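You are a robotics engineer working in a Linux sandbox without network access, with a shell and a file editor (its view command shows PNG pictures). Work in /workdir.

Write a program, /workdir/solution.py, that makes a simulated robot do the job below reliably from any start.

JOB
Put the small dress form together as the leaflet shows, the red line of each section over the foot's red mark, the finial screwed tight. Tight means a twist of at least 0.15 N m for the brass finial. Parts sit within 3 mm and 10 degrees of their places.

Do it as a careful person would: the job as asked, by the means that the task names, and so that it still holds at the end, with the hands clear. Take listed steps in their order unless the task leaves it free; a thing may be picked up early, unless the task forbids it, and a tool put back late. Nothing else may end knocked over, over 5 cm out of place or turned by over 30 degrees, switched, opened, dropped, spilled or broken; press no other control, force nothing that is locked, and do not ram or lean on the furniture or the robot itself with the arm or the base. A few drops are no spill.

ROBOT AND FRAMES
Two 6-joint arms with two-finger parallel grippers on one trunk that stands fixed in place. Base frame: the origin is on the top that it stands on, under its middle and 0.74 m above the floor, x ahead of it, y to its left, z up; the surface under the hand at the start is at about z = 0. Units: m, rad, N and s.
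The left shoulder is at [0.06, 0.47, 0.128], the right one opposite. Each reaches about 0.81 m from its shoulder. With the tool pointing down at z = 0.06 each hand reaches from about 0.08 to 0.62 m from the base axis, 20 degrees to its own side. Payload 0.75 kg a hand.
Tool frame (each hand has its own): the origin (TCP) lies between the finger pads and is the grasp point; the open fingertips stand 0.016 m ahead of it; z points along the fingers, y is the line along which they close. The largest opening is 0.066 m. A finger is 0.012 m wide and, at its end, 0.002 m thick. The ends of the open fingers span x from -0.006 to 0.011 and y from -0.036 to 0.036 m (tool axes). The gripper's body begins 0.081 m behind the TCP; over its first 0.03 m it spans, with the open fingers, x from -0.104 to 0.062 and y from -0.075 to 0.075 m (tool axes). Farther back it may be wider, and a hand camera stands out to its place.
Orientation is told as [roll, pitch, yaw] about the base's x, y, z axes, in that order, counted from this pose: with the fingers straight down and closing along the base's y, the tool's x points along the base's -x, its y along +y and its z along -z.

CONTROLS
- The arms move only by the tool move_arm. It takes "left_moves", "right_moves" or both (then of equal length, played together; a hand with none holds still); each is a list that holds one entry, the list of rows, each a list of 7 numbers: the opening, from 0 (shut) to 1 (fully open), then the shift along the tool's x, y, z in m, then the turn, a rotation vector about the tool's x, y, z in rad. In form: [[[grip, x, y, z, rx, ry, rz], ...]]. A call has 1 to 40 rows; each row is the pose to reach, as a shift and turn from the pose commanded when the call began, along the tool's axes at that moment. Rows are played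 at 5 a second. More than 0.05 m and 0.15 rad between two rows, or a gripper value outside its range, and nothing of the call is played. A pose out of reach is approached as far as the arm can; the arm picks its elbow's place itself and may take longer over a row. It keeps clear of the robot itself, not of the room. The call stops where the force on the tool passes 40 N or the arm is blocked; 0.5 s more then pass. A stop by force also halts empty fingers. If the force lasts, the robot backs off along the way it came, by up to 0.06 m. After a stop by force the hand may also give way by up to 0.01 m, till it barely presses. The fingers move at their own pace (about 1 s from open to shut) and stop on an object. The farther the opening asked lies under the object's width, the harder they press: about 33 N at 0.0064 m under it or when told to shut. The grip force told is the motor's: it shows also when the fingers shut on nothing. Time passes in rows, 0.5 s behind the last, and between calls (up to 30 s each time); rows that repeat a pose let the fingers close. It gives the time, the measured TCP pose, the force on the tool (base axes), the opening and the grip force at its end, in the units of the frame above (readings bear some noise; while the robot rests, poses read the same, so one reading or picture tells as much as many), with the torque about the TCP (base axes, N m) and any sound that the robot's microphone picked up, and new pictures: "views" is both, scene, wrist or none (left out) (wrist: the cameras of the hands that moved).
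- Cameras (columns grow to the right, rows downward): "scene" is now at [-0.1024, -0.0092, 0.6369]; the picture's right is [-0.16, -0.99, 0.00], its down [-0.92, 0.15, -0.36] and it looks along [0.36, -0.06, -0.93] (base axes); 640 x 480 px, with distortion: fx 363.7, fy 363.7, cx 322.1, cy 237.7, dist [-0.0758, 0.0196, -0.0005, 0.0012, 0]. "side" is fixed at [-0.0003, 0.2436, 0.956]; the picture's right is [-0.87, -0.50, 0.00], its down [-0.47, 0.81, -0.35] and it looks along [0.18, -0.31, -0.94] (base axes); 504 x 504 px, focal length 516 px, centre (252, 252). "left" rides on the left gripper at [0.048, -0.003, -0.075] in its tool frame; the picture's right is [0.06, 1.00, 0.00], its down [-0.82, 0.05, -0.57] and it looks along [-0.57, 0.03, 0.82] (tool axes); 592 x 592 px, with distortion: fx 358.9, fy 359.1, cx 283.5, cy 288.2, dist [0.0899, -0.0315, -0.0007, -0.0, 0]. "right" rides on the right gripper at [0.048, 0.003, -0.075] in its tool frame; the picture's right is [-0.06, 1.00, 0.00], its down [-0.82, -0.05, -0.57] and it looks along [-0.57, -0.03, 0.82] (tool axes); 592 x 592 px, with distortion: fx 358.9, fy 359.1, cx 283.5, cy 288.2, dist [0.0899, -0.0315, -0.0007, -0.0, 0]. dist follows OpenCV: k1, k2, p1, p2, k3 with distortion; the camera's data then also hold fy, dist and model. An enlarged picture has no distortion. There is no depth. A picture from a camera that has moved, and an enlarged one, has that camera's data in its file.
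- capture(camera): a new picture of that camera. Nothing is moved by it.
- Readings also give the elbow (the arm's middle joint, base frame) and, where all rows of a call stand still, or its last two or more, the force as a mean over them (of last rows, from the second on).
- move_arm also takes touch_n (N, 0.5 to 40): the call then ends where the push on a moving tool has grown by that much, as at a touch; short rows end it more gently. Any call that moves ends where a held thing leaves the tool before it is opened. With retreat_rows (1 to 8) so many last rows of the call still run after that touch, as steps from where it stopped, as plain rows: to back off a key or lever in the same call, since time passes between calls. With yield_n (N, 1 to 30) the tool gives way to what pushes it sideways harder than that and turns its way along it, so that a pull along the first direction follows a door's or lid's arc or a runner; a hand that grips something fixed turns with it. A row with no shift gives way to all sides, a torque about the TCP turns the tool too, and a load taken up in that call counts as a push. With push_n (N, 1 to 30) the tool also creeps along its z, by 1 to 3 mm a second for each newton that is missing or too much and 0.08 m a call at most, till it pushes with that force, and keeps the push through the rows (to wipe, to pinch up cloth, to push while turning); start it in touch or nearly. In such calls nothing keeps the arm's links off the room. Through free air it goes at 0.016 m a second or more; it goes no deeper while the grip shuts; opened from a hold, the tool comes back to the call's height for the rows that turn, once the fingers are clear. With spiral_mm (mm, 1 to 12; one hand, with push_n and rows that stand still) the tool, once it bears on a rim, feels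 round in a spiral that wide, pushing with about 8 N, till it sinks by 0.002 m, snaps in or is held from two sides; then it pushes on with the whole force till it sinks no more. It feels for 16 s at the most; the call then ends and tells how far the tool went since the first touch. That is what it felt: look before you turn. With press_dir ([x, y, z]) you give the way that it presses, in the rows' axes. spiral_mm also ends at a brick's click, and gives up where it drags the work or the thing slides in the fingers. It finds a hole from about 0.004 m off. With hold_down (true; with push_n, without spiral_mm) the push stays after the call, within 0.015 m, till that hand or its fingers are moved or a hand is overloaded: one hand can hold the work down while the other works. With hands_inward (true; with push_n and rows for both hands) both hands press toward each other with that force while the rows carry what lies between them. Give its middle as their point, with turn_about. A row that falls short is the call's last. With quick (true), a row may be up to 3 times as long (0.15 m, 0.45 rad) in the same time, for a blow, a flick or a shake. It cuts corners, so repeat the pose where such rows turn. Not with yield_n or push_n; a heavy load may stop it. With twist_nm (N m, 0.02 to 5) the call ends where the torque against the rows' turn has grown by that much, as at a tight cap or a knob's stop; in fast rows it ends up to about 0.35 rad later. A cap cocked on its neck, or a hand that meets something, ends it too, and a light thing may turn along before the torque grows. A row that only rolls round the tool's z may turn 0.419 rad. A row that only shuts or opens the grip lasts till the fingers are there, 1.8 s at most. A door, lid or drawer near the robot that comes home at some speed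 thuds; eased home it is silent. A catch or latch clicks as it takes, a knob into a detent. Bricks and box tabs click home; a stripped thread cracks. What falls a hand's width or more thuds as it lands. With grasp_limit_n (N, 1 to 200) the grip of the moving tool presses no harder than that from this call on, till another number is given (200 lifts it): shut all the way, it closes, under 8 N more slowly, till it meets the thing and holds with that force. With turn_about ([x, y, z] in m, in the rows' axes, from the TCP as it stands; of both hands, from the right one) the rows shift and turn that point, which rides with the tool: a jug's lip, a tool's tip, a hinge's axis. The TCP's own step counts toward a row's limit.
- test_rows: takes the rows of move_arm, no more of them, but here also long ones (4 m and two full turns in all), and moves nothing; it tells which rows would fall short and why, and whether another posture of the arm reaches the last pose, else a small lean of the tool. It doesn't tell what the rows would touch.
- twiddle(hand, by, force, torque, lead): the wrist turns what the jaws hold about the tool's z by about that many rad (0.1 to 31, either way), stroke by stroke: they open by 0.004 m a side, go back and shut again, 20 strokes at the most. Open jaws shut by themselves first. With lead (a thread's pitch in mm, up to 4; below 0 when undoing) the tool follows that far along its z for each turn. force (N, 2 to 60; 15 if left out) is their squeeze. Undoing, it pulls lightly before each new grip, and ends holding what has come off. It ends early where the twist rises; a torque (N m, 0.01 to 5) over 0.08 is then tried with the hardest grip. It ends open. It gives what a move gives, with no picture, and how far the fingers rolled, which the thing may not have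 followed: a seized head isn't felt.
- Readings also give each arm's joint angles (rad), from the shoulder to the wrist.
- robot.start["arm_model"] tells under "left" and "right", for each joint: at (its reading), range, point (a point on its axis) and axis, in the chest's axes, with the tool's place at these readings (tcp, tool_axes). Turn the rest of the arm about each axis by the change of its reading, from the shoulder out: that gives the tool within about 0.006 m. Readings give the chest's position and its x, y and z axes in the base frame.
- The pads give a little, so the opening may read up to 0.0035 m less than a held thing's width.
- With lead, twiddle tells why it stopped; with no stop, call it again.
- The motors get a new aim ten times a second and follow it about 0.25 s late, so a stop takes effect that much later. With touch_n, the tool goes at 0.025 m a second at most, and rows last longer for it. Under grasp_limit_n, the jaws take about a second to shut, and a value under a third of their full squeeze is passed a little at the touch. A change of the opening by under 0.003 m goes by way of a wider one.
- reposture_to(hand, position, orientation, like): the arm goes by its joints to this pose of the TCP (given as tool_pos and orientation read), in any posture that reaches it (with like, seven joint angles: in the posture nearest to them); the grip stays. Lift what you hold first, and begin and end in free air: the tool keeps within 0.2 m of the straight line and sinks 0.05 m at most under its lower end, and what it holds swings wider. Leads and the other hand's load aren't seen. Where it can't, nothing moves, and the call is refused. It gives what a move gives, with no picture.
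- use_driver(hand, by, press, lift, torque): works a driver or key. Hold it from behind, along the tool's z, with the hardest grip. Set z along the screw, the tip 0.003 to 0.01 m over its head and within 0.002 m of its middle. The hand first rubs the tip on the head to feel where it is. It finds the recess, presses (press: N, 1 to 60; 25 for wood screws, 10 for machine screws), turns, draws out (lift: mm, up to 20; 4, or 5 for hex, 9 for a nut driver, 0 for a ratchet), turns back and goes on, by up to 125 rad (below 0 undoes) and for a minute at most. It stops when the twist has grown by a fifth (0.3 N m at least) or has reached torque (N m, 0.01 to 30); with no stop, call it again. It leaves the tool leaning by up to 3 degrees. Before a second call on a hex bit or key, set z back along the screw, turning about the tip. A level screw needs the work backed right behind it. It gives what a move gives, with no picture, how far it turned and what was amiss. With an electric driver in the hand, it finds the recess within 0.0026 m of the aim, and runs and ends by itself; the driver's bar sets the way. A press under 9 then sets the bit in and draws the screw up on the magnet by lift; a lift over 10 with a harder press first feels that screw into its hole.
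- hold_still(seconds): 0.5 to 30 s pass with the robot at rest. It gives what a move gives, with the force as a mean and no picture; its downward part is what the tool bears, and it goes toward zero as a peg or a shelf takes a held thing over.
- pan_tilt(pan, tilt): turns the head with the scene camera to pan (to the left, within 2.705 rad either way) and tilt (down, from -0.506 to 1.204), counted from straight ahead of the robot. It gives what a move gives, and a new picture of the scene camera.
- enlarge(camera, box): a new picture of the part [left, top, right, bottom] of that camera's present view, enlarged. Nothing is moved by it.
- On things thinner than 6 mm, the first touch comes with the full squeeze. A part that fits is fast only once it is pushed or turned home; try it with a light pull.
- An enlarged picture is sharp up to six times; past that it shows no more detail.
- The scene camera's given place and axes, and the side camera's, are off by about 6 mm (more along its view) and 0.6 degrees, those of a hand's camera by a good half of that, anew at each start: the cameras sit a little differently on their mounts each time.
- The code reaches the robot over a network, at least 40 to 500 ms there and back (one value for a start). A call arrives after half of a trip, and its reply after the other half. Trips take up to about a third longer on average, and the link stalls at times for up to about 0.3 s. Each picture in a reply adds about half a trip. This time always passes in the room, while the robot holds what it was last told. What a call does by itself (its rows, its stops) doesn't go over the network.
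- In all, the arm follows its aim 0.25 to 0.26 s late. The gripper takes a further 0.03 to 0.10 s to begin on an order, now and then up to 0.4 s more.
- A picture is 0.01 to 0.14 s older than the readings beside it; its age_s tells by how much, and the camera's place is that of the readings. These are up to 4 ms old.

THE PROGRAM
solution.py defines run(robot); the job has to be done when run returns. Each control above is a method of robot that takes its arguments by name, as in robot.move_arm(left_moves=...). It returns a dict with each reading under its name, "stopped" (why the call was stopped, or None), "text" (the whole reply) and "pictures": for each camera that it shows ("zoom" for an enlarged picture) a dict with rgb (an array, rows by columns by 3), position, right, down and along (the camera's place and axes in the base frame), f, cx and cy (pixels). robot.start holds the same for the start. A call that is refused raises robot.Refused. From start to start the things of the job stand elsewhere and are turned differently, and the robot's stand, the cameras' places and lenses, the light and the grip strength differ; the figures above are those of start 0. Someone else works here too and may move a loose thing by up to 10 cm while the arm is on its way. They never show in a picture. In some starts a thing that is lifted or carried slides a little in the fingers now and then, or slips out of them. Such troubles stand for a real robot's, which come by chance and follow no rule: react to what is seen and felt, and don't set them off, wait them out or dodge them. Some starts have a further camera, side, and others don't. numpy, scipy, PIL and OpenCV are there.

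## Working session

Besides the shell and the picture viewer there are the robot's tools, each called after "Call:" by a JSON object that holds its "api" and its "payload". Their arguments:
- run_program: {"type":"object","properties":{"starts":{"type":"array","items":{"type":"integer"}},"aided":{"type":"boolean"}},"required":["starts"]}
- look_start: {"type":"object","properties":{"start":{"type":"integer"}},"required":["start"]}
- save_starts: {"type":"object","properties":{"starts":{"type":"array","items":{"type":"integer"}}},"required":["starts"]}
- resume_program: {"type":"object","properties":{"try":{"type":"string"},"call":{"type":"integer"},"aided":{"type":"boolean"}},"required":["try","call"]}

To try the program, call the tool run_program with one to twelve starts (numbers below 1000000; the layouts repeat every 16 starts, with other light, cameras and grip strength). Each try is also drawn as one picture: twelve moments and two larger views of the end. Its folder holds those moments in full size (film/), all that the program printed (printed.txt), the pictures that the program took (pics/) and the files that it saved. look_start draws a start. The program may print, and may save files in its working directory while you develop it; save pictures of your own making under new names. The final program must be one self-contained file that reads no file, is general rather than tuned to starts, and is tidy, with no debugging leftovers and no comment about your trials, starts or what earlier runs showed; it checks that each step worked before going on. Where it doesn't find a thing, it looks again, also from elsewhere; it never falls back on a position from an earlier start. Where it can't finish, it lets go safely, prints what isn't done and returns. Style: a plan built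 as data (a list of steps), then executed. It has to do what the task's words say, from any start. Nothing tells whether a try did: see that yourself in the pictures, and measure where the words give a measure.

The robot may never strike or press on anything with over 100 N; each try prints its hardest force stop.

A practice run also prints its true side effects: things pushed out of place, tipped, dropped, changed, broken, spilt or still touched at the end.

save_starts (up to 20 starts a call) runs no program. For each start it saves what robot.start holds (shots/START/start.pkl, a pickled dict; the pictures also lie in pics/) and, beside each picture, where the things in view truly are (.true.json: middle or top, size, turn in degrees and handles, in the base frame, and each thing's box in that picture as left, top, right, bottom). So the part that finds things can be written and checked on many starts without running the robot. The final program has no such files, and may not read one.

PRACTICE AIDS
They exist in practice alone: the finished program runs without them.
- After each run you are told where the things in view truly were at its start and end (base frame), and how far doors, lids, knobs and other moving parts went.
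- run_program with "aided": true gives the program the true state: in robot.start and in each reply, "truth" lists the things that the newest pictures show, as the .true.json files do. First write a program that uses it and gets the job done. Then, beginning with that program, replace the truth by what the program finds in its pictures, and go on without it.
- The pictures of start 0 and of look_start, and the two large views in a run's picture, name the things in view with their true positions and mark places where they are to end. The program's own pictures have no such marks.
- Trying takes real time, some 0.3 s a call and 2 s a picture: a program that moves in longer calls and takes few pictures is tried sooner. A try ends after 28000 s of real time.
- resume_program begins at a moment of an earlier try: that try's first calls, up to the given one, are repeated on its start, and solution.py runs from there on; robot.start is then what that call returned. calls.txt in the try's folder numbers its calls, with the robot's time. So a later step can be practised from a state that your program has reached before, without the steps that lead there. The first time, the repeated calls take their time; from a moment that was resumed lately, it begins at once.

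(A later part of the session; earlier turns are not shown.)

```bash
cd /workdir; cat src/g_arm.py src/h_hand.py src/i_room.py
```

```text
# ---------------------------------------------------------------- the arm's joints and body
# Joint angles are the same for both arms here, and poses count from the shoulder.

UPPER_ARM, ELBOW_BEND, FOREARM, WRIST_TO_TCP = np.hypot(0.3, 0.06), np.arctan2(0.06, 0.3), 0.3, 0.1998
LOWEST = np.array([-2.6, -1.7, 0.45, -2.9, 0.2, -2.9])
HIGHEST = np.array([2.6, 1.17, 3.05, 2.9, 2.16, 2.9])
OPENING = 0.066
DOWN = np.diag([-1.0, 1.0, -1.0])


def link_poses(q):
    """The poses of the upper arm, the forearm, the wrist and the tool."""
    upper = about_z(q[0]) @ about_y(q[1])
    fore = upper @ about_y(q[2])
    wrist = fore @ about_z(q[3]) @ about_y(q[4])
    elbow = upper @ [0.06, 0, 0.3]
    centre = elbow + fore[:, 2] * FOREARM
    return (pose(upper), pose(fore, elbow), pose(wrist, centre),
            pose(wrist @ about_z(q[5]), centre + wrist[:, 2] * WRIST_TO_TCP))


def tool_pose(q):
    return link_poses(q)[3]


def joints_for(T):
    """The joint angles that reach the pose, or come nearest, with the elbow up and the wrist bent forward."""
    centre = T[:3, 3] - T[:3, 2] * WRIST_TO_TCP
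    span = np.clip(norm(centre), 0.05, UPPER_ARM + FOREARM - 1e-9)
    raised = np.arccos((UPPER_ARM ** 2 + span ** 2 - FOREARM ** 2) / (2 * UPPER_ARM * span))
    bent = np.arccos((span ** 2 - UPPER_ARM ** 2 - FOREARM ** 2) / (2 * UPPER_ARM * FOREARM))
    q0, q1, q2 = heading(centre), angle_between(centre, UP) - raised - ELBOW_BEND, bent + ELBOW_BEND
    M = (about_z(q0) @ about_y(q1 + q2)).T @ T[:3, :3]
    return np.array([q0, q1, q2, heading(M[:, 2]), np.arccos(np.clip(M[2, 2], -1, 1)), np.arctan2(M[2, 1], -M[2, 0])])


def within_range(q):
    return bool(np.all(q > LOWEST) and np.all(q < HIGHEST))


def joint_axes(q):
    """Each joint's axis and a point on it."""
    upper, fore, wrist, _ = link_poses(q)
    return (np.array([UP, upper[:3, 1], upper[:3, 1], fore[:3, 2], wrist[:3, 1], wrist[:3, 2]]),
            np.array([upper[:3, 3]] * 2 + [fore[:3, 3]] + [wrist[:3, 3]] * 3))


def gravity_torques(q):
    upper, fore, wrist, tool = link_poses(q)
    masses = [(0.8, 1, apply(upper, [0.04, 0, 0.195])), (0.32, 2, apply(fore, [0, 0, 0.105])),
              (0.41, 3, apply(fore, [0, 0, 0.24])), (0.12, 4, apply(wrist, [0, 0, 0.045])),
              (0.65, 5, apply(tool, [-0.018, 0, -0.095]))]
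    axes, points = joint_axes(q)
    return sum(-9.81 * kg * np.sum(np.cross(UP, axes) * (at - points), 1) * (np.arange(6) <= last)
               for kg, last, at in masses)


class Linkage(Frame):
    """The tool as seen from the shoulder. Its unknowns are each joint's zero error and its give under load."""
    size = 12

    def __init__(self, shoulder):
        super().__init__(np.eye(4), shoulder)
        self.errors, self.read, self.q = np.zeros(12), np.zeros(6), np.zeros(6)

    def error(self, q):
        return self.errors[:6] + self.errors[6:] * gravity_torques(q)

    def nudge(self, step):
        self.errors = self.errors + step
        self.q = self.read + self.error(self.read)
        self.local = tool_pose(self.q)

    def slopes(self):
        axes, points = joint_axes(self.q)
        J = np.kron(np.eye(2), self.parent.T[:3, :3]) @ np.c_[np.cross(axes, self.local[:3, 3] - points), axes].T
        return np.c_[J, J * gravity_torques(self.read)]


def block(x, y, z):
    return Prism([(end, *x, *y) for end in z])


def pointing(azimuth, tilt):
    """The tool's axes when it leans from straight down toward the azimuth, its camera underneath."""
    return about_z(azimuth) @ about_y(-tilt) @ DOWN


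# The link that each piece rides on, its shape, and how far it keeps off things when it has to come close.
BODY = [
    (0, Shape([block((-25, 25), (-50, 50), (90, 300)), block((0, 85), (-50, 50), (275, 325))], spacing=30 * MM), 15 * MM),
    (1, Shape([block((-25, 25), (-42, 42), (-20, 90)), block((-22, 22), (-28, 28), (90, 320))], spacing=22 * MM), 12 * MM),
    (2, Shape([block((-45, 22), (-30, 30), (-15, 70))], spacing=18 * MM), 10 * MM),
    (3, Shape([block((-22, 22), (-75, 75), (-100, -81)), block((-45, 25), (-25, 25), (-135, -100)),
               block((-108, -45), (-25, 25), (-143, -103)), block((22, 62), (-18, 18), (-105, -78))],
              spacing=8 * MM), 6 * MM),
]
FINGERS = {side: Shape([Prism([(z, x0, x1, *sorted((0, side * thick))) for z, x0, x1, thick in
                               [(-81, -28, 30, 30), (-50, -28, 30, 24), (16, -6, 9, 2.5)]])], spacing=5 * MM)
           for side in (-1, 1)}
# What the robot keeps its own arms off: each pedestal, from its shoulder, and the head's mast.
PEDESTAL = Shape([Lathe([(-128, 107), (-36, 105)], power=2.7), Lathe([(-36, 66), (25, 54)])], spacing=4 * MM)
MAST = Shape([Lathe([(0, 60), (16, 60)]), block((-42, 42), (-42, 42), (0, 58)),
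              Prism([(40, -42, 22, -29, 29), (600, -182, -118, -29, 29)])], spacing=6 * MM)


# ---------------------------------------------------------------- moving a hand

class Trouble(Exception):
    """Something didn't go as planned."""


class Servos:
    """Learns how far the joints come to rest off their aims.

    Each has a droop, a give under load and a friction, and for either direction a rest that holds only near by.
    """

    def __init__(self):
        self.terms = np.c_[[0, 0.2, 0.22, 0, 0, 0], [0, 0.12, 0.04, 0.5, 0.4, 0], [0.26, 0.75, 0.4, 0.15, 0.18, 0.33],
                           np.zeros((6, 2))] * DEG
        self.P = np.tile(np.diag([0.2, 0.08, 0.15, 0.2, 0.2]) ** 2 * DEG ** 2, (6, 1, 1))

    @staticmethod
    def factors(q, ways):
        return np.c_[np.ones(6), gravity_torques(q), -ways, (1 + ways) / 2, (1 - ways) / 2]

    def lag(self, q, ways):
        return np.sum(self.terms * self.factors(q, ways), 1)

    def travel(self, kept):
        scale = np.array([1, 1, 1, kept, kept])
        self.terms *= scale
        self.P = self.P * np.outer(scale, scale) + np.diag([0.05, 0, 0, 0.2, 0.2]) ** 2 * DEG ** 2 * (1 - kept ** 2)

    def learn(self, q, ways, lag):
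        for joint, h in enumerate(self.factors(q, ways)):
            if abs(ways[joint]) == 1:
                P = self.P[joint] + np.diag(h * [0, 0, 0, 1, 1]) * (0.1 * DEG) ** 2
                gain = P @ h / (h @ P @ h + (0.03 * DEG) ** 2)
                self.terms[joint] += gain * (lag[joint] - h @ self.terms[joint])
                self.P[joint] = P - np.outer(gain, h @ P)


def between(A, B, t):
    return nudged(A, t * twist_between(A, B))


def apart(A, B, arm=0.1):
    """How far two poses differ, in m, with a turn counted at this distance."""
    twist = twist_between(A, B)
    return np.hypot(norm(twist[:3]), arm * norm(twist[3:]))


def paced(line, pace):
    """Joint angles, a set for each row, that run along the line from rest to rest."""
    poses = [tool_pose(q) for q in line]
    steps = [max(apart(A, B, 0.28) / (0.032 * pace), abs(change).max() / 0.13, 1e-9)
             for A, B, change in zip(poses, poses[1:], np.diff(line, axis=0))]
    run = np.r_[0, np.cumsum(steps)]
    speeds = np.arange(1, int(run[-1]) + 5)
    speeds = np.minimum(np.minimum(speeds, speeds[::-1]), 3)
    return np.stack([np.interp(np.cumsum(speeds) / speeds.sum() * run[-1], run, angles) for angles in line.T], 1)


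class Hand:
    SLACK = np.r_[[0.4 * MM] * 3, [0.08 * DEG] * 3]

    def __init__(self, cell, side):
        self.cell, self.side, start, add = cell, side, cell.robot.start, cell.belief.add
        self.outward = 1 if side == "left" else -1
        self.base = pose(None, start["chest position"] + np.array(start["arm_model"][side]["point"][1]))
        self.shoulder = add(Frame(self.base), np.r_[[5 * MM] * 3, [0.6 * DEG] * 3])
        self.linkage = add(Linkage(self.shoulder), np.r_[[2.0] * 6, 0, 0.07, 0.07, 0.4, 0.4, 0.4] * DEG)
        self.tool = add(Frame(np.eye(4), self.linkage), self.SLACK)
        self.mount = inverse(self.read_pose(start)) @ told_pose(start["pictures"][side])
        self.camera = add(Frame(self.mount, self.tool), np.r_[[3.5 * MM] * 3, [0.35 * DEG] * 3])
        self.servos, self.held, self.taken_at, self.opening = Servos(), None, None, OPENING
        self.grip, self.aim, self.aim_known = 1.0, self.read_pose(start), False
        self.rest = pose(DOWN, self.base[:3, 3] + [0.27, 0, 0.15])
        self.read(start)

    def read_pose(self, reply):
        R = Rotation.from_euler("xyz", reply[f"{self.side}_orientation"]).as_matrix()
        return pose(R @ DOWN, reply[f"{self.side}_tool_pos"])

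    def read(self, reply):
        self.width, self.torque = reply[f"{self.side}_grip_width"], np.array(reply[f"{self.side}_torque"])
        read = joints_for(inverse(self.base) @ self.read_pose(reply))
        kept = np.exp(-norm(read - self.linkage.read) / 0.4)
        self.linkage.read = read
        self.linkage.nudge(0)
        self.cell.belief.fade(self.tool, kept, self.SLACK)
        self.tool.local = between(np.eye(4), self.tool.local, kept)

    @property
    def q(self):
        return self.linkage.q

    @property
    def T(self):
        return self.tool.T

    def joints(self, T):
        """The true joint angles for a true pose of the tool, or None where it is out of reach."""
        q = joints_for(inverse(self.shoulder.T) @ T @ inverse(self.tool.local))
        return q if within_range(q - self.linkage.errors[:6]) and within_range(q) else None

    def line(self, A, B, step=8 * MM):
        """The joint angles along a straight line, or None where the arm can't follow it."""
        line = [self.joints(between(A, B, t)) for t in np.linspace(0, 1, int(apart(A, B) / step) + 2)]
        if all(q is not None for q in line) and abs(np.diff(line, axis=0)).max() < 0.25 + 12 * step:
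            return np.array(line)

    def pieces(self, q, opening):
        """The shape, the pose and the margin of each piece of the arm, the fingers last."""
        links = [self.shoulder.T @ T for T in link_poses(q)]
        return ([(shape, links[link], margin) for link, shape, margin in BODY]
                + [(shape, links[3] @ pose(None, (0, side * opening / 2, 0)), 2 * MM) for side, shape in FINGERS.items()])

    def aim_for(self, q, ways):
        read = q - self.linkage.error(q)
        return self.base @ tool_pose(read - self.servos.lag(read, ways))

    def lose_aim(self):
        """After a call that chose its own end, the commanded pose can only be guessed."""
        self.aim, self.aim_known = self.aim_for(self.q, np.zeros(6)), False

    def regain_aim(self):
        if not self.aim_known:
            aim = self.aim_for(self.q, np.zeros(6))
            orientation = Rotation.from_matrix(aim[:3, :3] @ DOWN).as_euler("xyz")
            like = np.insert(self.linkage.read * [-self.outward, 1, 1, -self.outward, 1, -self.outward], 2, 0)
            self.cell.call("reposture_to", hand=self.side, position=aim[:3, 3].tolist(),
                           orientation=orientation.tolist(), like=like.tolist())
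            self.aim, self.aim_known = aim, True

    def lose_load(self):
        self.cell.belief.attach(self.held, None)
        self.held.found, self.held = False, None

    def play(self, aims, **options):
        """Sends the aims as rows. Tells whether they were cut short by the twist that was asked for."""
        for part in np.array_split(aims, (len(aims) + 39) // 40):
            rows = [[self.grip, *T[:3, 3].tolist(), *turn_of(T[:3, :3]).tolist()] for T in inverse(self.aim) @ part]
            reply = self.cell.call("move_arm", **{f"{self.side}_moves": [rows]}, **options)
            self.aim = part[-1]
            stop = reply["stopped"] or "out of reach" in reply["text"] and "unable to reach a pose"
            if stop:
                self.lose_aim()
                if "torque grew" in stop:
                    return True
                if self.held and "left the tool" in stop:
                    self.lose_load()
                raise Trouble(f"the {self.side} hand was {stop}")
        return False

    def roll_to(self, angle, advance=0.0, step=0.41, **options):
        """Rolls the tool till its last joint reads the angle, and advances it along its axis meanwhile."""
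        change = angle - joints_for(inverse(self.base) @ self.aim)[5]
        shares = np.linspace(0, 1, int(abs(change) / step) + 2)[1:]
        return self.play(np.array([self.aim @ pose(about_z(change * t), UP * advance * t) for t in shares]), **options)

    def twist(self):
        """The torque against rolling on, as the mean of the last reading and a fresh one."""
        last = self.torque
        self.cell.call("hold_still", seconds=0.5)
        return -(last + self.torque) / 2 @ self.T[:3, 2]

    def follow(self, lines, pace=1.0, free=True, **options):
        """Moves along lines of true joint angles, each joint led by its friction and at last left without strain."""
        path, ways, aims = np.vstack([paced(line, pace) for line in lines]), np.zeros(6), []
        if free:
            self.servos.travel(np.exp(-norm(path[-1] - self.q) / 0.4))
        for before, q in zip([self.q, *path], path):
            ways = np.clip(ways + (q - before) / (0.04 * DEG), -1, 1)
            aims.append(self.aim_for(q, ways))
        self.play(np.array(aims + aims[-1:] * 2 + [self.aim_for(path[-1], 0 * ways)]), **options)
        if free and self.aim_known:
            if apart(tool_pose(self.q), tool_pose(path[-1])) > 9 * MM:
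                self.lose_aim()
                raise Trouble(f"the {self.side} hand is held up")
            self.servos.learn(self.linkage.read, ways, self.linkage.read - joints_for(inverse(self.base) @ aims[-1]))

    def glide(self, T, pace=0.4, **options):
        """Moves straight to the pose."""
        goal, line = self.joints(T), self.line(self.T, T)
        if goal is None:
            raise Trouble(f"the {self.side} hand can't reach that far")
        if line is None and apart(self.T, T) > 30 * MM:
            raise Trouble(f"the {self.side} hand can't go straight there")
        self.follow([np.linspace(self.q, goal, 4) if line is None else line], pace, **options)

    def settle(self, T, within, tries, spot=(0, 0, 0), weights=1.0):
        """Moves straight to the pose, and again till the readings put a spot of the tool that near its place."""
        for _ in range(tries):
            miss = twist_between(self.T @ pose(None, spot), T @ pose(None, spot))
            if np.hypot(norm(miss[:3] * weights), 0.06 * norm(miss[3:])) > within:
                self.glide(T)

    def open_to(self, width):
        self.grip, self.opening = float(np.clip(width / OPENING, 0, 1)), width or self.opening
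        self.play(np.array([self.aim] * 3))


# ---------------------------------------------------------------- keeping clear

LEVERS = np.array([0.45, 0.45, 0.4, 0.15, 0.22, 0.12])  # about how far each joint moves the hand, in m a rad


def strain(q):
    """A cost that grows as joints near their ends or the arm nears a singular posture."""
    if q is None:
        return np.inf
    return np.sum(np.exp((LOWEST - q) / 0.2) + np.exp((q - HIGHEST) / 0.1))


class Room:
    """Everything that one hand has to keep off. Poses, by name, may stand in for those of things; None leaves one out."""
    FAR = 38 * MM

    def __init__(self, cell, hand, **poses):
        self.hand, self.cell = hand, cell
        solids = [(t.shape, poses.get(t.name, t.T)) for t in cell.found() if "board" not in t.name and t is not hand.held]
        solids += cell.fixtures()
        solids += [piece[:2] for other in cell.hands if other is not hand for piece in other.pieces(other.q, other.width)]
        clouds = [apply(T, shape.cloud) for shape, T in solids if T is not None]
        self.tree = cKDTree(np.vstack(clouds + [cell.clutter]), balanced_tree=False, compact_nodes=False)

    def distance(self, X, margin):
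        return self.tree.query(X, distance_upper_bound=self.FAR + margin)[0].min() - margin

    def height(self, X):
        X = X[X[:, 2] < 2 * self.FAR]
        return (X[:, 2] - self.cell.floor(X, 2 * MM)).min(initial=np.inf)

    def gap(self, q, opening, load=None, grasping=False, needed=-np.inf):
        """How much more than they must the arm and its load keep off everything, or any value under what is needed."""
        pieces = self.hand.pieces(q, opening)
        if load:
            pieces.append((load.shape, self.hand.shoulder.T @ tool_pose(q) @ load.local, 2 * MM))
        gap, clouds = self.FAR, []
        for shape, T, margin in reversed(pieces):
            X = apply(T, shape.cloud[::len(shape.cloud) // 1500 + 1])
            if grasping and shape in FINGERS.values():
                gap = min(gap, 2 * self.distance(X, margin) if self.height(X) > 0.7 * MM else -1.0)
            else:
                gap = min(gap, self.distance(X, margin), self.height(X) - margin)
            if gap < needed:
                return gap
            clouds.append(X)
        hand = np.vstack(clouds[:-3])[::5]
        folded = any(solid.depth(apply(inverse(T), hand)).max() > -margin
                     for shape, T, margin in pieces[:2] for solid in shape.solids)
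        return -1.0 if folded else gap

    def gap_along(self, A, B, opening):
        line = self.hand.line(A, B, 18 * MM + apart(A, B) / 20)
        gap = -1.0 if line is None else self.FAR
        for q in [] if line is None else line:
            if gap > 0:
                gap = min(gap, self.gap(q, opening, grasping=True, needed=0))
        return gap

    def standoff(self, T, opening):
        """The gap that is kept on the way between the tool's pose and the best place to come from, and that place."""
        back = unit(np.cross(T[:3, 1], UP))
        back *= np.sign(back @ (T[:3, 0] * 0.1 - T[:3, 2]))
        best = (-1.0, T)
        for rank, way in enumerate([-T[:3, 2] * 55 * MM, UP * 60 * MM, back * 50 * MM + UP * 8 * MM]):
            if best[0] < 5 * MM:
                gap = self.gap_along(T, shifted(T, way), opening) * 0.7 ** rank
                best = max(best, (gap, shifted(T, way)), key=lambda option: option[0])
        return best

    def route(self, goal, opening, load, margin):
        """Lines of joint angles to the goal that keep the margin, or at need half of it, except near their ends."""
        hand, random, share = self.hand, self.cell.random, 1.0
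        ends = [(q, self.gap(q, opening, load) - 2 * MM) for q in (hand.q, goal)]

        def free(q):
            needed = min(margin, *(gap + 0.12 * norm((q - end) * LEVERS) for end, gap in ends))
            needed = min(needed, share * needed)
            return self.gap(q, opening, load, needed=needed) > needed

        def steps(a, b):
            return np.linspace(a, b, int(norm((a - b) * LEVERS) / (6 * MM + share * margin / 2)) + 2)[1:]

        def grow(tree, target):
            """Extends the nearest branch toward the target while that is free, and returns it."""
            branch = tree[norm(([branch[-1] for branch in tree] - target) * LEVERS).argmin()]
            for q in itertools.takewhile(free, steps(branch[-1], target)):
                branch = [*branch, q]
                tree.append(branch)
            return branch

        trees, beacons = ([[hand.q]], [[goal]]), np.array([hand.q, goal, hand.joints(hand.rest)])
        for trial in range(500):
            side, spread = trial % 2, min(0.004 * trial, 0.12) * random.random() / LEVERS
            around = (random.dirichlet([1, 1, 0.6]) @ beacons if random.random() < 0.4
                      else trees[side][random.integers(len(trees[side]))][-1])
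            one = grow(trees[side], np.clip(around + random.normal(0, spread), LOWEST + 0.1, HIGHEST - 0.1)
                       if trial else goal)
            other = grow(trees[1 - side], one[-1])
            if np.allclose(one[-1], other[-1]):
                way, lines = (one + other[-2::-1])[::1 - 2 * side], []
                while len(way) > 1:
                    last = next(k for k in range(len(way) - 1, 0, -1)
                                if k == 1 or all(map(free, random.permutation(steps(way[0], way[k])))))
                    lines, way = [*lines, np.linspace(way[0], way[last], 25)], way[last:]
                return lines
            share = max(0.5, share - 0.002)
        raise Trouble(f"the {hand.side} hand has no free way")
```

```bash
cd /workdir; cat src/j_cell.py src/k_holds.py
```

```text
# ---------------------------------------------------------------- the robot and what it knows of the table

class Cell:
    def __init__(self, robot):
        self.robot, self.belief, self.random = robot, Belief(), np.random.default_rng(0)
        self.things = {name: self.belief.add(Thing(name)) for name in LOOKS}
        self.foot, self.pole = self.things["foot"], self.things["pole"]
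        self.hands = [Hand(self, side) for side in ("left", "right")]
        self.head = self.belief.add(Frame(np.eye(4)))
        self.scene = self.belief.add(Frame(np.eye(4), self.head), np.r_[[7 * MM] * 3, [0.7 * DEG] * 3])
        self.lens, self.rests, self.clutter = None, None, np.zeros((0, 3))

    def call(self, control, **arguments):
        try:
            reply = getattr(self.robot, control)(**arguments)
        except self.robot.Refused as refusal:
            raise Trouble(f"{control} was refused: {refusal}") from refusal
        if "left_tool_pos" in reply:
            for hand in self.hands:
                hand.read(reply)
        return reply

    def found(self):
        return [thing for thing in self.things.values() if thing.found]

    def riding_on(self, thing):
        """The thing and all that has been put on it."""
        return [thing] + [rider for other in self.found() if other.parent is thing for rider in self.riding_on(other)]

    def fixtures(self):
        """The shapes and poses of the robot's own posts and of the pole's rests."""
        rests = [] if self.rests is None else [(RESTS, self.things["pole board"].T @ self.rests)]
        return [(MAST, np.eye(4)), *rests] + [(PEDESTAL, hand.base) for hand in self.hands]

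    def floor(self, X, grown=0.0):
        """The height of the table or of a board under each point."""
        z = np.zeros(len(X))
        for board in self.found():
            if "board" in board.name:
                z[np.all(abs(apply(inverse(board.T), X)[:, :2]) < board.shape.box[1, :2] + grown, 1)] = board.shape.height
        return z

    def flat_under(self, X):
        """The height of the floor under these points, or None if a board's edge runs there."""
        low, high = self.floor(X, -3 * MM).min(), self.floor(X, 3 * MM).max()
        return low if low == high else None

    def hiders(self, view, thing=None):
        things = [(t.shape, t.T, 0.7 * MM) for t in self.found() if t is not thing and "board" not in t.name]
        arms = [(shape, T, margin + 2 * MM) for hand in self.hands
                for shape, T, margin in hand.pieces(hand.q, hand.width)[-2 if view.camera is hand.camera else 0:]]
        return things + arms + [(shape, T, MM) for shape, T in self.fixtures()]

    # pictures

    def aim_head(self):
        self.lens = self.call("pan_tilt", pan=0.0, tilt=1.1)["pictures"]["scene"]
        self.head.local = told_pose(self.lens)
        return View(self.lens, self.scene)

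    def enlarged(self, corners):
        """The scene camera's picture between two corners, given as slopes to its axis."""
        bent = corners * (1 + self.lens["dist"][0] * np.sum(corners ** 2, 1))[:, None]
        box = bent * self.lens["f"] + [self.lens["cx"], self.lens["cy"]]
        size = np.array(self.lens["rgb"].shape[1::-1])
        box = np.clip(box + np.maximum(-box[0], 0) - np.maximum(box[1] - size, 0), 0, size)
        picture = self.call("enlarge", camera="scene", box=box.ravel().astype(int).tolist())["pictures"]["zoom"]
        self.head.local = told_pose(picture)
        return picture

    def overview(self, columns, rows):
        """The table as the scene camera shows it, put together from so many enlarged pictures."""
        u, v = np.linspace(-0.78, 0.78, columns + 1), np.linspace(-0.3, 0.48, rows + 1)
        tiles = [self.enlarged(np.array([[u[i] - 0.02, v[k] - 0.015], [u[i + 1] + 0.02, v[k + 1] + 0.015]]))
                 for k in range(rows) for i in range(columns)]
        return View(stitched(tiles), self.scene)

    def close_up(self, *points):
        Y = apply(inverse(self.scene.T), np.array(points))
        slopes = Y[:, :2] / Y[:, 2:]
        half = np.array([4, 3]) * max(0.037, *((np.ptp(slopes, axis=0) + 0.16) / [8, 6]))
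        return View(self.enlarged((slopes.min(0) + slopes.max(0)) / 2 + [-half, half]), self.scene)

    def capture(self, hand):
        return View(self.call("capture", camera=hand.side)["pictures"][hand.side], hand.camera)

    # what pictures tell

    def measure(self, view, thing, hiders, starts, extra=0.0):
        """The best fit of the thing from these starts, if it is a likely one. The extra covariance allows it more."""
        shape, prior = thing.shape, thing.T
        covariance, best = self.belief.covariance(thing, view.camera) + extra, None
        for T in starts:
            trace = view.trace(shape, T, hiders)
            if len(trace) >= 15:
                spot, extent = trace[:, 0].mean(0), norm(trace[:, 0].std(0))
                blur = (0.8 if "board" in thing.name else 0.25) * MM
                misfit, doubt = scatter(T, blur, blur / extent, T @ pose(None, spot)), widest(covariance, T[:3, :3] @ spot)
                if doubt * view.scale(apply(T, spot)) > 2:
                    T, _ = view.slide(T, trace, min(3 * doubt, 0.1), 0.7 * MM + doubt / 12,
                                      patches(view, thing, T) if doubt > 8 * MM else ())
                fit = view.fit(shape, T, prior, covariance + misfit, hiders, (8, 5, 3, 2, 1.3, 1.3)[2 * (doubt < MM):])
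                miss, soften = twist_between(prior, fit.T), np.linalg.inv(np.eye(6) + fit.weight @ misfit)
                likely = fit.count >= 15 and miss @ np.linalg.solve(covariance + misfit, miss) < 40
                if likely and fit.share > (best.share if best else 0.45):
                    best = Sighting(fit.T, soften @ fit.weight, soften @ fit.pull, fit.share, fit.count)
        return best

    def sight(self, view, thing, upset=None):
        """Measures the thing where it is believed to be. Tells whether it is there, or None if it isn't in sight.

        An upset, as the arguments of scatter, is how far it may be off after all. It counts if it fits clearly better.
        """
        T, hiders = thing.T, self.hiders(view, thing)
        best = self.measure(view, thing, hiders, [T])
        if upset and not (best and best.share > 0.8):
            _, tilts, about = upset
            steps = [k for k in itertools.product(*(range(-2, 3) if t > 8 * DEG else [0] for t in tilts)) if norm(k) <= 2]
            starts = [about @ pose(turn(tilts * k)) @ inverse(about) @ T for k in steps]
            other = self.measure(view, thing, hiders, starts, scatter(T, *upset))
            if other and other.share > (best.share + 0.08 if best else 0.5):
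                best = other
                self.belief.loosen(thing, *upset)
        if not best:
            shown, whole = (len(view.trace(thing.shape, T, some)) for some in (hiders, ()))
            return False if view.inside(view.project(thing.middle)) and shown > max(15, 0.4 * whole) else None
        self.belief.fuse(thing, view.camera, best.T, best.weight, best.pull)
        if len(thing.shape.red):
            self.check_front(view, thing, hiders)
        return True

    def check_front(self, view, thing, hiders):
        """Adds up the evidence for the side that the red line is on, and turns the thing round if it is against."""
        turned = thing.T @ HALF_TURN
        thing.front += red_vote(view, thing.shape, thing.T, hiders) - red_vote(view, thing.shape, turned, hiders)
        if thing.front < -10 and not any(other.parent is thing for other in self.things.values()):
            thing.local, thing.front = thing.local @ HALF_TURN, -thing.front
            self.belief.fade(thing, 0)
            self.belief.loosen(thing, 4 * MM, 4 * DEG, pose(None, thing.middle))
            self.sight(view, thing)

    def look(self, view, things):
        """Measures all these things that the picture shows, and returns those that are missing from it."""
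        return [thing for thing in things if thing.name != "leaflet" and self.sight(view, thing) is False]

    def place(self, view, thing, T):
        """Starts afresh with the thing lying where the picture shows it."""
        self.belief.put(thing, T)
        self.belief.loosen(thing, 20 * MM, 10 * DEG, pose(None, thing.middle))
        sighting = view.fit(thing.shape, T, T, self.belief.covariance(thing, view.camera), self.hiders(view, thing), (2, 1.3))
        misfit = scatter(T, *((0.01, 0.1) if thing.name == "leaflet" else (0.5 * MM, 2 * DEG)), T)
        self.belief.fuse(thing, view.camera, sighting.T, np.linalg.solve(np.eye(6) + sighting.weight @ misfit, sighting.weight))
        thing.found = True

    def ground(self, *things):
        """Takes in that things rest on the floor, and that those which stand where it is even stand level."""
        for thing in sorted(things, key=lambda thing: thing.name not in FLAT):
            if thing.found and thing is not self.pole:
                T, X = thing.T, apply(thing.T, thing.shape.cloud)
                z = 0.0 if thing.name in FLAT else self.flat_under(X[thing.shape.cloud[:, 2] < MM])
                if z is not None and angle_between(T[:3, 2], UP) < 15 * DEG:
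                    self.belief.pin(thing, None, pose(swing(T[:3, 2], UP) @ T[:3, :3], [*T[:2, 3], z]),
                                    [1, 1, 0.3 * MM], [0.3 * DEG, 0.3 * DEG, 10], pose(None, T[:3, 3]))
                else:
                    self.belief.pin(thing, None, shifted(T, -UP * (X[:, 2] - self.floor(X)).min()),
                                    [1, 1, 4 * MM], 10, pose(None, thing.middle))

    def slack(self, view):
        """The covariance that the camera's error adds to a pose."""
        covariance = self.belief.covariance(view.camera)
        return lambda T: lever(T[:3, 3] - view.eye) @ covariance @ lever(T[:3, 3] - view.eye).T

    def options(self, view, thing):
        """Likeness, pose and middle of the thing wherever it may be and no other thing is."""
        if thing not in view.maps:
            view.maps[thing] = [(score, T, apply(T, thing.shape.middle))
                                for score, T in candidates(view, thing, self.hiders(view, thing), self.slack(view))]
        taken = [other.middle for other in self.found() if other.looks is thing.looks]
        return [option for option in view.maps[thing] if all(norm((option[2] - at)[:2]) > 22 * MM for at in taken)]

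    def best_option(self, view, thing):
        """The likeliest pose that leaves the lost things which look like this one their own places."""
        rivals = [self.options(view, other) for other in self.things.values()
                  if other.looks is thing.looks and other is not thing and not other.found]

        def merit(option):
            return option[0] + sum(max([0.45] + [score for score, _, at in rival if norm((at - option[2])[:2]) > 22 * MM])
                                   for rival in rivals)

        return max(self.options(view, thing), key=merit, default=(0.0, None))[:2]

    def find(self, view, thing):
        """Searches the picture for the thing; a small or doubtful one is looked at again from close up."""
        thing.found, thing.front = False, 0.0
        score, T = self.best_option(view, thing)
        if score > 0.3 and view.camera is self.scene and thing.name not in (*FLAT, "pole"):
            if score < 0.8 or not len(thing.shape.red):
                middle = apply(T, thing.shape.middle)
                view = self.close_up(middle)
                near = [option[:2] for option in self.options(view, thing) if norm((option[2] - middle)[:2]) < 30 * MM]
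                score, T = max([refined(view, thing, T, self.hiders(view, thing), self.slack(view)), *near],
                               key=lambda option: option[0])
        if score > (0.25 if thing.name == "leaflet" else 0.5):
            self.place(view, thing, T)
            if score < 0.8 and thing.name not in (*FLAT, "pole"):
                self.sight(view, thing, leaning(thing))

    def find_clutter(self, view):
        """Notes large coloured patches that are none of the things, as heaps to keep off."""
        step = 8 * MM
        grid = np.stack(np.meshgrid(np.arange(0, 0.66, step), np.arange(-0.66, 0.66, step), [0.01]), -1)[:, :, 0]
        pixels = view.project(grid)
        coloured = (norm(view.sample(view.shades, pixels)[..., 1:]) > 0.25) & view.inside(pixels)
        coloured &= self.floor(grid.reshape(-1, 3), 15 * MM).reshape(coloured.shape) == 0
        heaps = cv2.morphologyEx(coloured.astype(np.uint8), cv2.MORPH_OPEN, np.ones((9, 9), np.uint8))
        near = cv2.dilate(heaps, np.ones((11, 11), np.uint8))
        spots = grid[(near > 0) & coloured]
        spots = spots[in_sight(spots, view.eye, self.hiders(view))]
        self.clutter = np.vstack([spots + UP * rise for rise in (0, 0.015, 0.03)])


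# ---------------------------------------------------------------- choosing holds

@dataclass
class Grip:
    """How a thing may be held. A place is a height on its axis and how far ahead of the TCP that lies, in mm.

    Angles are the tool's to that axis, in degrees: the best and the flattest for fitting the thing, and all to try.
    """
    places: tuple
    spins: range
    best_angle: float
    flattest: float = 70
    angles: tuple = (0, 15, 30, 45, 56, 62, 75, 90, 110, 130, -15, -30, -45, -56)


ANY_SPIN, ACROSS = range(0, 360, 15), range(0, 360, 180)
GRIPS = {
    "pole": Grip(((130, 3), (130, 11)), range(0, 360, 90), 66, 70, (56, 62, 68, 75, 90, 105, -50, -60, -75, -90)),
    "column": Grip(((19, 4), (19, 10)), ANY_SPIN, 58),
    "hip": Grip(((23, 2), (27, 5), (37, 5)), ACROSS, 58),
    "waist": Grip(((22, 2), (26, 5), (36, 5)), ACROSS, 56),
    "bust": Grip(((26, 2), (30, 5), (37, 5)), ACROSS, 50),
    "neck": Grip(((11, 4), (11, 10)), ANY_SPIN, 30),
    "plate": Grip(((5, 5), (5, 12)), ANY_SPIN, 15),
    "finial": Grip(((16.5, 4), (16.5, 8), (16.5, 11)), ANY_SPIN, 0, 1),
}


class Hold:
    """A hand and its tool's pose in the frame of a thing, with the costs of that for fitting and for carrying it."""

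    def __init__(self, hand, grasp, width, cost=0.0, shakiness=0.0):
        self.hand, self.grasp, self.width, self.cost, self.shakiness = hand, grasp, width, cost, shakiness
        self.opening = min(OPENING, width + 18 * MM)

    def strain(self, T, rise):
        """The joints' cost of holding the thing at T and of rising with it."""
        tool = T @ self.grasp
        low = strain(self.hand.joints(tool))
        return low if low == np.inf else low + strain(self.hand.joints(shifted(tool, UP * rise)))

    def risk(self, room, T, rise):
        """The cost of how close to other things that takes the hand, coming or going empty included."""
        tool = T @ self.grasp
        gap = room.gap_along(tool, shifted(tool, UP * rise), self.width)
        gap = min(gap, room.standoff(tool, self.opening)[0]) if gap > 0 else gap
        return 3 * np.exp(-gap / (4 * MM)) if gap > 0 else np.inf


def holds_of(thing, hands, grip):
    cloud, holds = thing.shape.cloud, []
    for spin, angle, (rank, (height, pad)) in itertools.product(grip.spins, grip.angles, enumerate(grip.places)):
        R = pointing(spin * DEG, angle * DEG)
        across = cloud[abs(cloud[:, 2] - height * MM) < 10 * MM] @ R[:, 1]
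        grasp = pose(R, (UP * height - R[:, 2] * pad) * MM + R[:, 1] * (across.min() + across.max()) / 2)
        if abs(angle) < 65:
            grasp[2, 3] += max(0, 1.7 * MM - apply(grasp, FINGERS[1].cloud)[:, 2].min())
        holds += [Hold(hand, grasp, np.ptp(across), abs(angle - grip.best_angle) / 60 + 0.4 * rank, 0.8 * rank)
                  for hand in hands]
    return holds


def cheapest(options, further, count):
    """The first few options (cost, ...) in order whose further cost, which is slow to reckon, is finite; the best first."""
    chosen = []
    for cost, *option in sorted(options, key=lambda option: option[0]):
        if cost == np.inf or len(chosen) == count:
            break
        cost += further(*option)
        if cost < np.inf:
            chosen.append((cost, *option))
    return sorted(chosen, key=lambda option: option[0])


class Chooser:
    """Finds a hold that takes a thing to one of its goals, or first to a spot from where another hold can."""
    LIFT = 40 * MM

    def __init__(self, cell, thing, lift=LIFT, **poses):
        self.cell, self.thing, self.lift = cell, thing, lift
        self.rooms = {hand: Room(cell, hand, **{**poses, thing.name: None}) for hand in cell.hands}
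        self.holds, self.risks = holds_of(thing, cell.hands, GRIPS[thing.name]), {}

    def risk(self, hold, T, rise):
        key = hold, T.tobytes()
        if key not in self.risks:
            self.risks[key] = hold.risk(self.rooms[hold.hand], T, rise)
        return self.risks[key]

    def taking(self, hold):
        """The cost of a hold where the thing lies. Those like one that has failed cost more."""
        failed = sum(hand is hold.hand and apart(grasp, hold.grasp) < 45 * MM for hand, grasp in self.thing.failed)
        return hold.strain(self.thing.T, self.lift) + hold.shakiness + 1.5 * failed

    def givings(self, goals, rise):
        return [(hold.cost + hold.strain(goal, rise), hold, goal) for hold in self.holds for goal in goals
                if hold.grasp[2, 2] < -np.cos(GRIPS[self.thing.name].flattest * DEG)]

    def cost_of_taking(self, T):
        """The cost of the best of a sample of holds, were the thing to lie at T."""
        holds = [hold for hold in self.holds if (T @ hold.grasp)[2, 2] < -np.cos(66 * DEG)]
        sample = np.random.default_rng(0).permutation(holds)[:120]
        options = cheapest([(hold.strain(T, self.lift) + hold.shakiness, hold) for hold in sample],
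                           lambda hold: self.risk(hold, T, self.lift), 4)
        return options[0][0] if options else np.inf

    def direct(self, givings, rise):
        taking = {hold: self.taking(hold) for hold in {option[1] for option in givings if option[0] < np.inf}}
        options = [(cost + taking[hold], hold, goal) for cost, hold, goal in givings if hold in taking]

        def risk(hold, goal):
            first = self.risk(hold, self.thing.T, self.lift)
            return first if first == np.inf else first + self.risk(hold, goal, rise)

        return cheapest(options, risk, 10)

    def from_above(self):
        """The best hold along the thing's axis for turning it where it is."""
        options = self.direct(self.givings([self.thing.T], 0), 0)
        if not options:
            raise Trouble(f"neither hand can come at the {self.thing.name} from above")
        return options[0][1]

    def spots(self):
        """The cost and the place of free and even spots."""
        cell, room = self.cell, self.rooms[self.cell.hands[0]]
        ring = np.array([level(a) for a in np.arange(12) * np.pi / 6]) * (self.thing.shape.box[1, 0] + 8 * MM)
        spots = []
        for x, y in itertools.product(np.arange(0.08, 0.4, 0.02), np.arange(-0.32, 0.33, 0.02)):
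            z = cell.flat_under(ring + [x, y, 0])
            free = room.tree.query([x, y, 15 * MM])[0] - ring[0, 0]
            if z is not None and free > 15 * MM:
                away = norm(self.thing.middle[:2] - [x, y])
                spots.append((np.exp(-free / 0.04) + away / 0.6, np.array([x, y, z])))
        chosen = []
        for cost, spot in sorted(spots, key=lambda option: option[0]):
            if all(norm(spot - other) > 55 * MM for _, other in chosen):
                chosen.append((cost, spot))
        return chosen

    def rest_poses(self, hold, tilt, spots):
        """The cost and the pose for the ways in which a hold can put the thing down at this tilt."""
        shape, poses = self.thing.shape, []
        for side in (0, np.pi)[:1 + (tilt != 0)]:
            R = about_x(tilt * DEG) @ about_z(side - heading(hold.grasp[:3, 1]))
            offset = R @ shape.middle * [1, 1, 0] + UP * (shape.cloud @ R[2]).min()
            if (R @ hold.grasp[:3, 2])[2] < -np.cos(66 * DEG):
                poses += [(cost, pose(about_z(yaw), spot) @ pose(R, -offset))
                          for cost, spot in spots for yaw in np.arange(12) * np.pi / 6]
        return [(cost + hold.strain(T, self.LIFT), T) for cost, T in poses]

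    def by_way_of(self, tilt, seconds):
        """Holds and rest poses at this tilt from which one of the second holds, if any are given, can go on."""
        spots = self.spots()
        usable = [hold for hold in self.holds if self.rest_poses(hold, tilt, spots[:1])]
        firsts = [option for hand in self.cell.hands for option in cheapest(
            [(self.taking(hold) + abs(hold.grasp[2, 2] + 1) / 2, hold) for hold in usable if hold.hand is hand],
            lambda hold: self.risk(hold, self.thing.T, self.lift), 12)[:3]]
        options = []
        for first_cost, hold in firsts:
            for cost, T in self.rest_poses(hold, tilt, spots):
                if cost < np.inf:
                    nexts = [(more + second.strain(T, self.LIFT), second) for more, second in seconds] or [(0, hold)]
                    options += [(first_cost + cost + more, hold, T, second)
                                for more, second in sorted(nexts, key=lambda option: option[0])[:2]]

        def risk(hold, T, second):
            last = self.risk(second, T, self.LIFT)
            return last if last == np.inf else last + self.risk(hold, T, self.LIFT)

        return cheapest(options, risk, 10)

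    def choose(self, goals, rise, fair):
        """A hold, if there is one, and the pose to put the thing down in unless it can go to a goal at a fair cost."""
        givings = self.givings(goals, rise)
        direct = self.direct(givings, rise)
        if direct and direct[0][0] < fair:
            return direct[0][1], None
        seconds = [option[:2] for hand in self.cell.hands for option in cheapest(
            [option for option in givings if option[1].hand is hand], lambda hold, goal: self.risk(hold, goal, rise), 8)[:4]]
        if not seconds:
            raise Trouble(f"neither hand can bring the {self.thing.name} to its place")
        tilts, leaning = self.thing.looks.tilts, angle_between(self.thing.T[:3, 2], UP) / DEG
        staged = self.by_way_of(tilts[0], seconds)
        if direct and (not staged or direct[0][0] < staged[0][0] + 1):
            return direct[0][1], None
        steep = [(0, hold) for hold in self.holds if hold.hand is min(seconds, key=lambda option: option[0])[1].hand
                 and hold.grasp[2, 2] < -0.99 and not hold.shakiness]
        if steep and not staged:
            staged = self.by_way_of(tilts[0], steep[::len(steep) // 6 + 1])
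        for tilt in tilts[1:]:
            if not staged and 0 < tilt < leaning + 20 and not len(self.thing.shape.red):
                staged = self.by_way_of(tilt, [])
        return staged[0][1:3] if staged else (None, None)
```

```bash
cd /workdir; cat src/m_work.py
```

```text
# ---------------------------------------------------------------- looking, taking and putting down

class Worker:
    """The robot's plain skills."""

    def __init__(self, robot):
        self.cell = Cell(robot)
        self.belief, self.things, self.hands = self.cell.belief, self.cell.things, self.cell.hands

    def travel(self, hand, T):
        """Goes there round everything, giving the more room the less the arm is known."""
        goal = hand.joints(T)
        if goal is None:
            raise Trouble(f"the {hand.side} hand can't reach that far")
        margin = 16 * MM + min(self.belief.doubt(hand.tool, self.cell.foot, np.zeros(3)), 20 * MM)
        hand.follow(Room(self.cell, hand).route(goal, hand.width, hand.held, margin))

    def withdraw(self, hand):
        if apart(hand.T, hand.rest) > 50 * MM:
            self.travel(hand, hand.rest)
        hand.regain_aim()

    def clear_view(self):
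        """Draws both hands up and back from the table before anything is known of it."""
        for hand in self.hands:
            hand.regain_aim()
            hand.follow([np.linspace(hand.q, hand.joints(hand.rest), 25)])

    def survey(self):
        cell, plain = self.cell, self.cell.aim_head()
        view = cell.overview(3, 2)
        for thing in self.things.values():
            cell.find(plain if thing.name == "leaflet" else view, thing)
        if not cell.foot.found:
            raise Trouble("the foot isn't found")
        cell.ground(*cell.found())
        if cell.pole.found and self.things["pole board"].found:
            cell.rests = inverse(self.things["pole board"].T) @ cell.pole.T
        cell.find_clutter(plain)

    def viewpoints(self, hand, point, distance, azimuths):
        """Tool poses, with room around them, from which the hand's camera looks at the point along those azimuths."""
        room = Room(self.cell, hand)
        margin = 20 * MM + self.belief.doubt(hand.tool, self.cell.foot, np.zeros(3)) / 2
        for azimuth, tilt in itertools.product(azimuths, (0, 25 * DEG, -25 * DEG)):
            R = pointing(azimuth, tilt)
            T = pose(R, point - R @ apply(hand.mount, UP * distance))
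            q = hand.joints(T)
            if strain(q) < 0.7 and room.gap(q, OPENING) > min(margin, 28 * MM):
                yield T

    def view_from(self, hand, T):
        self.travel(hand, T)
        view = self.cell.capture(hand)
        self.cell.look(view, self.cell.found())
        return view

    def calibrate(self, side):
        """Shows the things to the hand's camera from postures far apart, which teaches the arm's errors."""
        cell, hand, visited = self.cell, next(hand for hand in self.hands if hand.side == side), []
        near = sorted((t for t in cell.found() if t.name in GRIPS), key=lambda t: norm(t.middle - hand.base[:3, 3]))
        for rank, thing in enumerate([cell.foot, *near[:1], cell.foot, *near[1:3]]):
            facing = heading(thing.middle - hand.base[:3, 3])
            azimuths = facing + np.arange(-4, 5) * 30 * DEG * (rank > 0)
            options = list(self.viewpoints(hand, thing.middle, 0.24 if rank else 0.32, np.unique(azimuths)))
            if options:
                T = max(options, key=lambda T: min((norm(hand.joints(T) - q) for q in visited), default=0))
                self.view_from(hand, T)
                visited.append(hand.q)
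        self.withdraw(hand)

    def confirm_front(self, thing):
        """Looks at the side where the red line should be, unless enough of it has been seen."""
        for hand in sorted(self.hands, key=lambda hand: norm(thing.middle - hand.base[:3, 3])):
            if len(thing.shape.red) and thing.front < 25:
                azimuths = heading(thing.T[:3, 1]) + np.array([0, 180, 35, -35, 145, -145]) * DEG
                for T in itertools.islice(self.viewpoints(hand, thing.middle, 0.22, azimuths), 1):
                    self.view_from(hand, T)
                    self.withdraw(hand)

    def check_table(self):
        """Makes sure that the loose things lie where they are believed to, and finds those that don't."""
        cell = self.cell
        loose = [thing for thing in self.things.values() if thing.parent is None and thing.name != "leaflet"]
        missing = cell.look(cell.overview(2, 1), [thing for thing in loose if thing.found])
        if missing or not all(thing.found for thing in loose):
            view = cell.overview(3, 2)
            for thing in cell.look(view, missing):
                if thing.name in FLAT:
                    cell.sight(view, thing, pushed(thing))
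                else:
                    thing.found = False
            for thing in loose:
                if not thing.found:
                    cell.find(view, thing)
                    cell.ground(thing)

    def search(self, thing):
        """Looks for the thing with the hands' cameras, first where it was last known."""
        spots = [np.array([x, y, 0]) for x in (0.05, 0.33) for y in (-0.25, 0, 0.25)]
        for spot in [thing.middle * [1, 1, 0], *sorted(spots, key=lambda spot: norm(spot - thing.middle))]:
            for hand in sorted(self.hands, key=lambda hand: norm(spot - hand.base[:3, 3]))[:1 + (abs(spot[1]) < 0.12)]:
                azimuths = heading(spot - hand.base[:3, 3]) + np.array([0, 40, -40]) * DEG
                for T in itertools.islice(self.viewpoints(hand, spot, 0.27, azimuths), 1):
                    self.cell.find(self.view_from(hand, T), thing)
                    self.withdraw(hand)
                    if thing.found:
                        self.cell.ground(thing)
                        return
        raise Trouble(f"the {thing.name} isn't found")

    def approach(self, hold, thing):
        """Brings the open hand round the thing, after a look at it from near by."""
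        cell, hand = self.cell, hold.hand

        def standoff():
            gap, T = Room(cell, hand, **{thing.name: None}).standoff(thing.T @ hold.grasp, hold.opening)
            if gap <= 0:
                raise Trouble(f"there is no room to take the {thing.name}")
            return T

        hand.open_to(hold.opening)
        self.travel(hand, standoff())
        view, axis = cell.capture(hand), thing.T[:3, 2]
        if not cell.sight(view, thing, leaning(thing)):
            cell.find(view, thing)
            cell.ground(thing)
            raise Trouble(f"the {thing.name} isn't where it was")
        cell.look(view, [other for other in cell.found() if other is not thing])
        if angle_between(axis, thing.T[:3, 2]) > 8 * DEG:
            raise Trouble(f"the {thing.name} leans otherwise than it seemed")
        hand.settle(standoff(), 2 * MM, 2)
        hand.settle(thing.T @ hold.grasp, 0.9 * MM, 4)

    def pick(self, hold, thing, lift):
        hand = hold.hand
        thing.failed.append((hand, hold.grasp))
        self.approach(hold, thing)
        hand.open_to(0)
        if not -9 * MM < hand.width - hold.width < 4 * MM:
            raise Trouble(f"the fingers closed to {hand.width / MM:.0f} mm on the {thing.name}")
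        self.belief.attach(thing, hand.tool)
        hand.held, hand.taken_at = thing, hand.T
        self.belief.loosen(thing, 1.5 * MM, 3 * DEG, hand.T)
        hand.glide(shifted(hand.T, UP * lift))
        self.check_hold(hand)
        thing.failed.pop()

    def check_hold(self, hand):
        """Measures how the thing sits in the fingers, where it may have slid. Returns the picture."""
        thing, view = hand.held, self.cell.capture(hand)
        if hand.width < 4 * MM:
            hand.lose_load()
            raise Trouble(f"the {thing.name} has slipped out")
        self.belief.loosen(thing, np.array([1, 0.3, 1]) * MM, np.array([0.5, 1.5, 0.5]) * DEG, hand.T)
        if not self.cell.sight(view, thing, (np.array([7, 1, 7]) * MM, np.array([3, 14, 6]) * DEG, hand.T)):
            raise Trouble(f"the {thing.name} isn't seen in the fingers")
        return view

    def let_go(self, hand, parent=None):
        """Opens the fingers and backs away from what is between them."""
        thing = hand.held
        hand.held = None
        if thing:
            self.belief.attach(thing, parent)
            self.belief.loosen(thing, 1.5 * MM, 3 * DEG, thing.T)
        between_fingers = {t.name: None for t in self.cell.found() if t is thing or norm(t.middle - hand.T[:3, 3]) < 25 * MM}
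        room = Room(self.cell, hand, **between_fingers)
        hand.open_to(OPENING if room.gap(hand.q, OPENING, grasping=True) > 5 * MM else hand.opening)
        gap, T = room.standoff(hand.T, hand.opening)
        for way in ([T] if gap > 0 else []) + [shifted(hand.T, -hand.T[:3, 2] * back * MM) for back in (40, 20)]:
            if hand.line(hand.T, way) is not None:
                hand.glide(way)
                break

    def set_down(self, hand, T):
        thing = hand.held
        self.travel(hand, shifted(T, UP * Chooser.LIFT) @ inverse(thing.local))
        view = self.check_hold(hand)
        self.cell.look(view, [other for other in self.cell.found() if other is not thing])
        hand.settle(shifted(T, UP * 5 * MM) @ inverse(thing.local), 2 * MM, 2)
        hand.glide(shifted(T, -UP * 0.5 * MM) @ inverse(thing.local), 0.15, free=False)
        self.let_go(hand)
        self.cell.sight(self.cell.capture(hand), thing, leaning(thing))
        self.cell.ground(thing)

    def put_back(self, hand):
        """Lowers the held thing to the place that it was taken from."""
        self.travel(hand, shifted(hand.taken_at, UP * Chooser.LIFT))
        hand.glide(hand.taken_at, 0.2, free=False)

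    def choose_push(self, thing, gain):
        """The hand, its first pose and the shift of the push that costs least. The gain is the cost of a shift."""
        cell, X = self.cell, apply(thing.T, thing.shape.cloud)
        riders = {other.name: None for other in cell.riding_on(thing)}
        rooms = {hand: (Room(cell, hand), Room(cell, hand, **riders)) for hand in self.hands}
        height = 4.5 * MM if thing.name in FLAT else min(thing.shape.height / 2, 9 * MM)
        tips, options = np.array([*thing.middle[:2], X[:, 2].min() + height]), []
        for azimuth, length in itertools.product(np.arange(24) * np.pi / 12, np.array([15, 24, 33, 42, 60, 80]) * MM):
            way = level(azimuth)
            swept = np.vstack([X[::40] + way * length * t for t in (0.3, 0.6, 1)])
            if swept[:, 0].min() < TABLE[0, 0] + 25 * MM or (cell.floor(swept, 2 * MM) > swept[:, 2] + 2 * MM).any():
                continue
            cost = gain(way * length)
            behind = np.max((tips - X[norm(np.cross(X - tips, way)) < 5 * MM]) @ way)
            for hand, aside, roll in itertools.product(self.hands, np.array([0, 20, -20, 45, -45]) * DEG, (-1, 1)):
                R = pointing(azimuth + aside, 45 * DEG) @ about_z(roll * np.pi / 2)
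                first = pose(R, tips - way * (behind + 8 * MM) - R[:, 2] * 16 * MM)
                strains = strain(hand.joints(first)) + strain(hand.joints(shifted(first, way * (length + 8 * MM))))
                options.append((cost + strains + 2 * abs(aside), hand, first, way * length))

        def risk(hand, first, shift):
            gap = min(rooms[hand][0].standoff(first, 0)[0],
                      rooms[hand][1].gap_along(first, shifted(first, shift + unit(shift) * 8 * MM), 0))
            free = gap > 0 and rooms[hand][1].distance(X[::10] + shift, 0) >= min(5 * MM, rooms[hand][1].distance(X[::10], 0))
            return np.exp(-gap / (4 * MM)) if free else np.inf

        options = cheapest(options, risk, 8)
        if not options:
            raise Trouble(f"the {thing.name} can't be pushed to a better place")
        return options[0][1:]

    def push(self, thing, gain):
        """Pushes the thing over the table with the shut fingertips, and measures it afresh."""
        cell = self.cell
        hand, first, shift = self.choose_push(thing, gain)
        first = inverse(thing.T) @ first
        hand.open_to(0)
        self.travel(hand, Room(cell, hand).standoff(thing.T @ first, 0)[1])
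        if thing in cell.look(cell.capture(hand), cell.found()):
            raise Trouble(f"the {thing.name} isn't where it was")
        hand.settle(thing.T @ first, 1.2 * MM, 3, weights=[0.5, 0.5, 1])
        last = shifted(thing.T @ first, shift + unit(shift) * 8 * MM)
        hand.glide(last, 0.15, free=False)
        hand.glide(shifted(last, unit(shift) * np.clip((last - hand.T)[:3, 3] @ unit(shift), 0, 10 * MM)), 0.15, free=False)
        thing.local = shifted(thing.local, shift - unit(shift) * ((last - hand.T)[:3, 3] @ unit(shift)))
        self.belief.loosen(thing, np.array([5, 5, 0.1]) * MM, np.array([0.1, 0.1, 5]) * DEG, pose(None, thing.middle))
        hand.glide(shifted(hand.T, -hand.T[:3, 2] * 40 * MM - unit(shift) * 5 * MM))
        cell.look(cell.capture(hand), cell.riding_on(thing))
        self.withdraw(hand)
        hand.open_to(OPENING)
        view = cell.close_up(*(other.middle for other in cell.riding_on(thing)))
        if not cell.sight(view, thing, pushed(thing)) and thing is not cell.foot:
            thing.found = False
        cell.look(view, cell.found())

    def make_room(self, thing):
        """Pushes a thing that no hand can take to where one can, or at least away from what is round it."""
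        chooser, X = Chooser(self.cell, thing), apply(thing.T, thing.shape.cloud[::40])

        def gain(shift):
            crowding = np.exp(-chooser.rooms[self.hands[0]].tree.query(X + shift)[0].min() / 0.02)
            return min(chooser.cost_of_taking(shifted(thing.T, shift)), 7) + 4 * crowding + norm(shift) / 0.04

        self.push(thing, gain)
```

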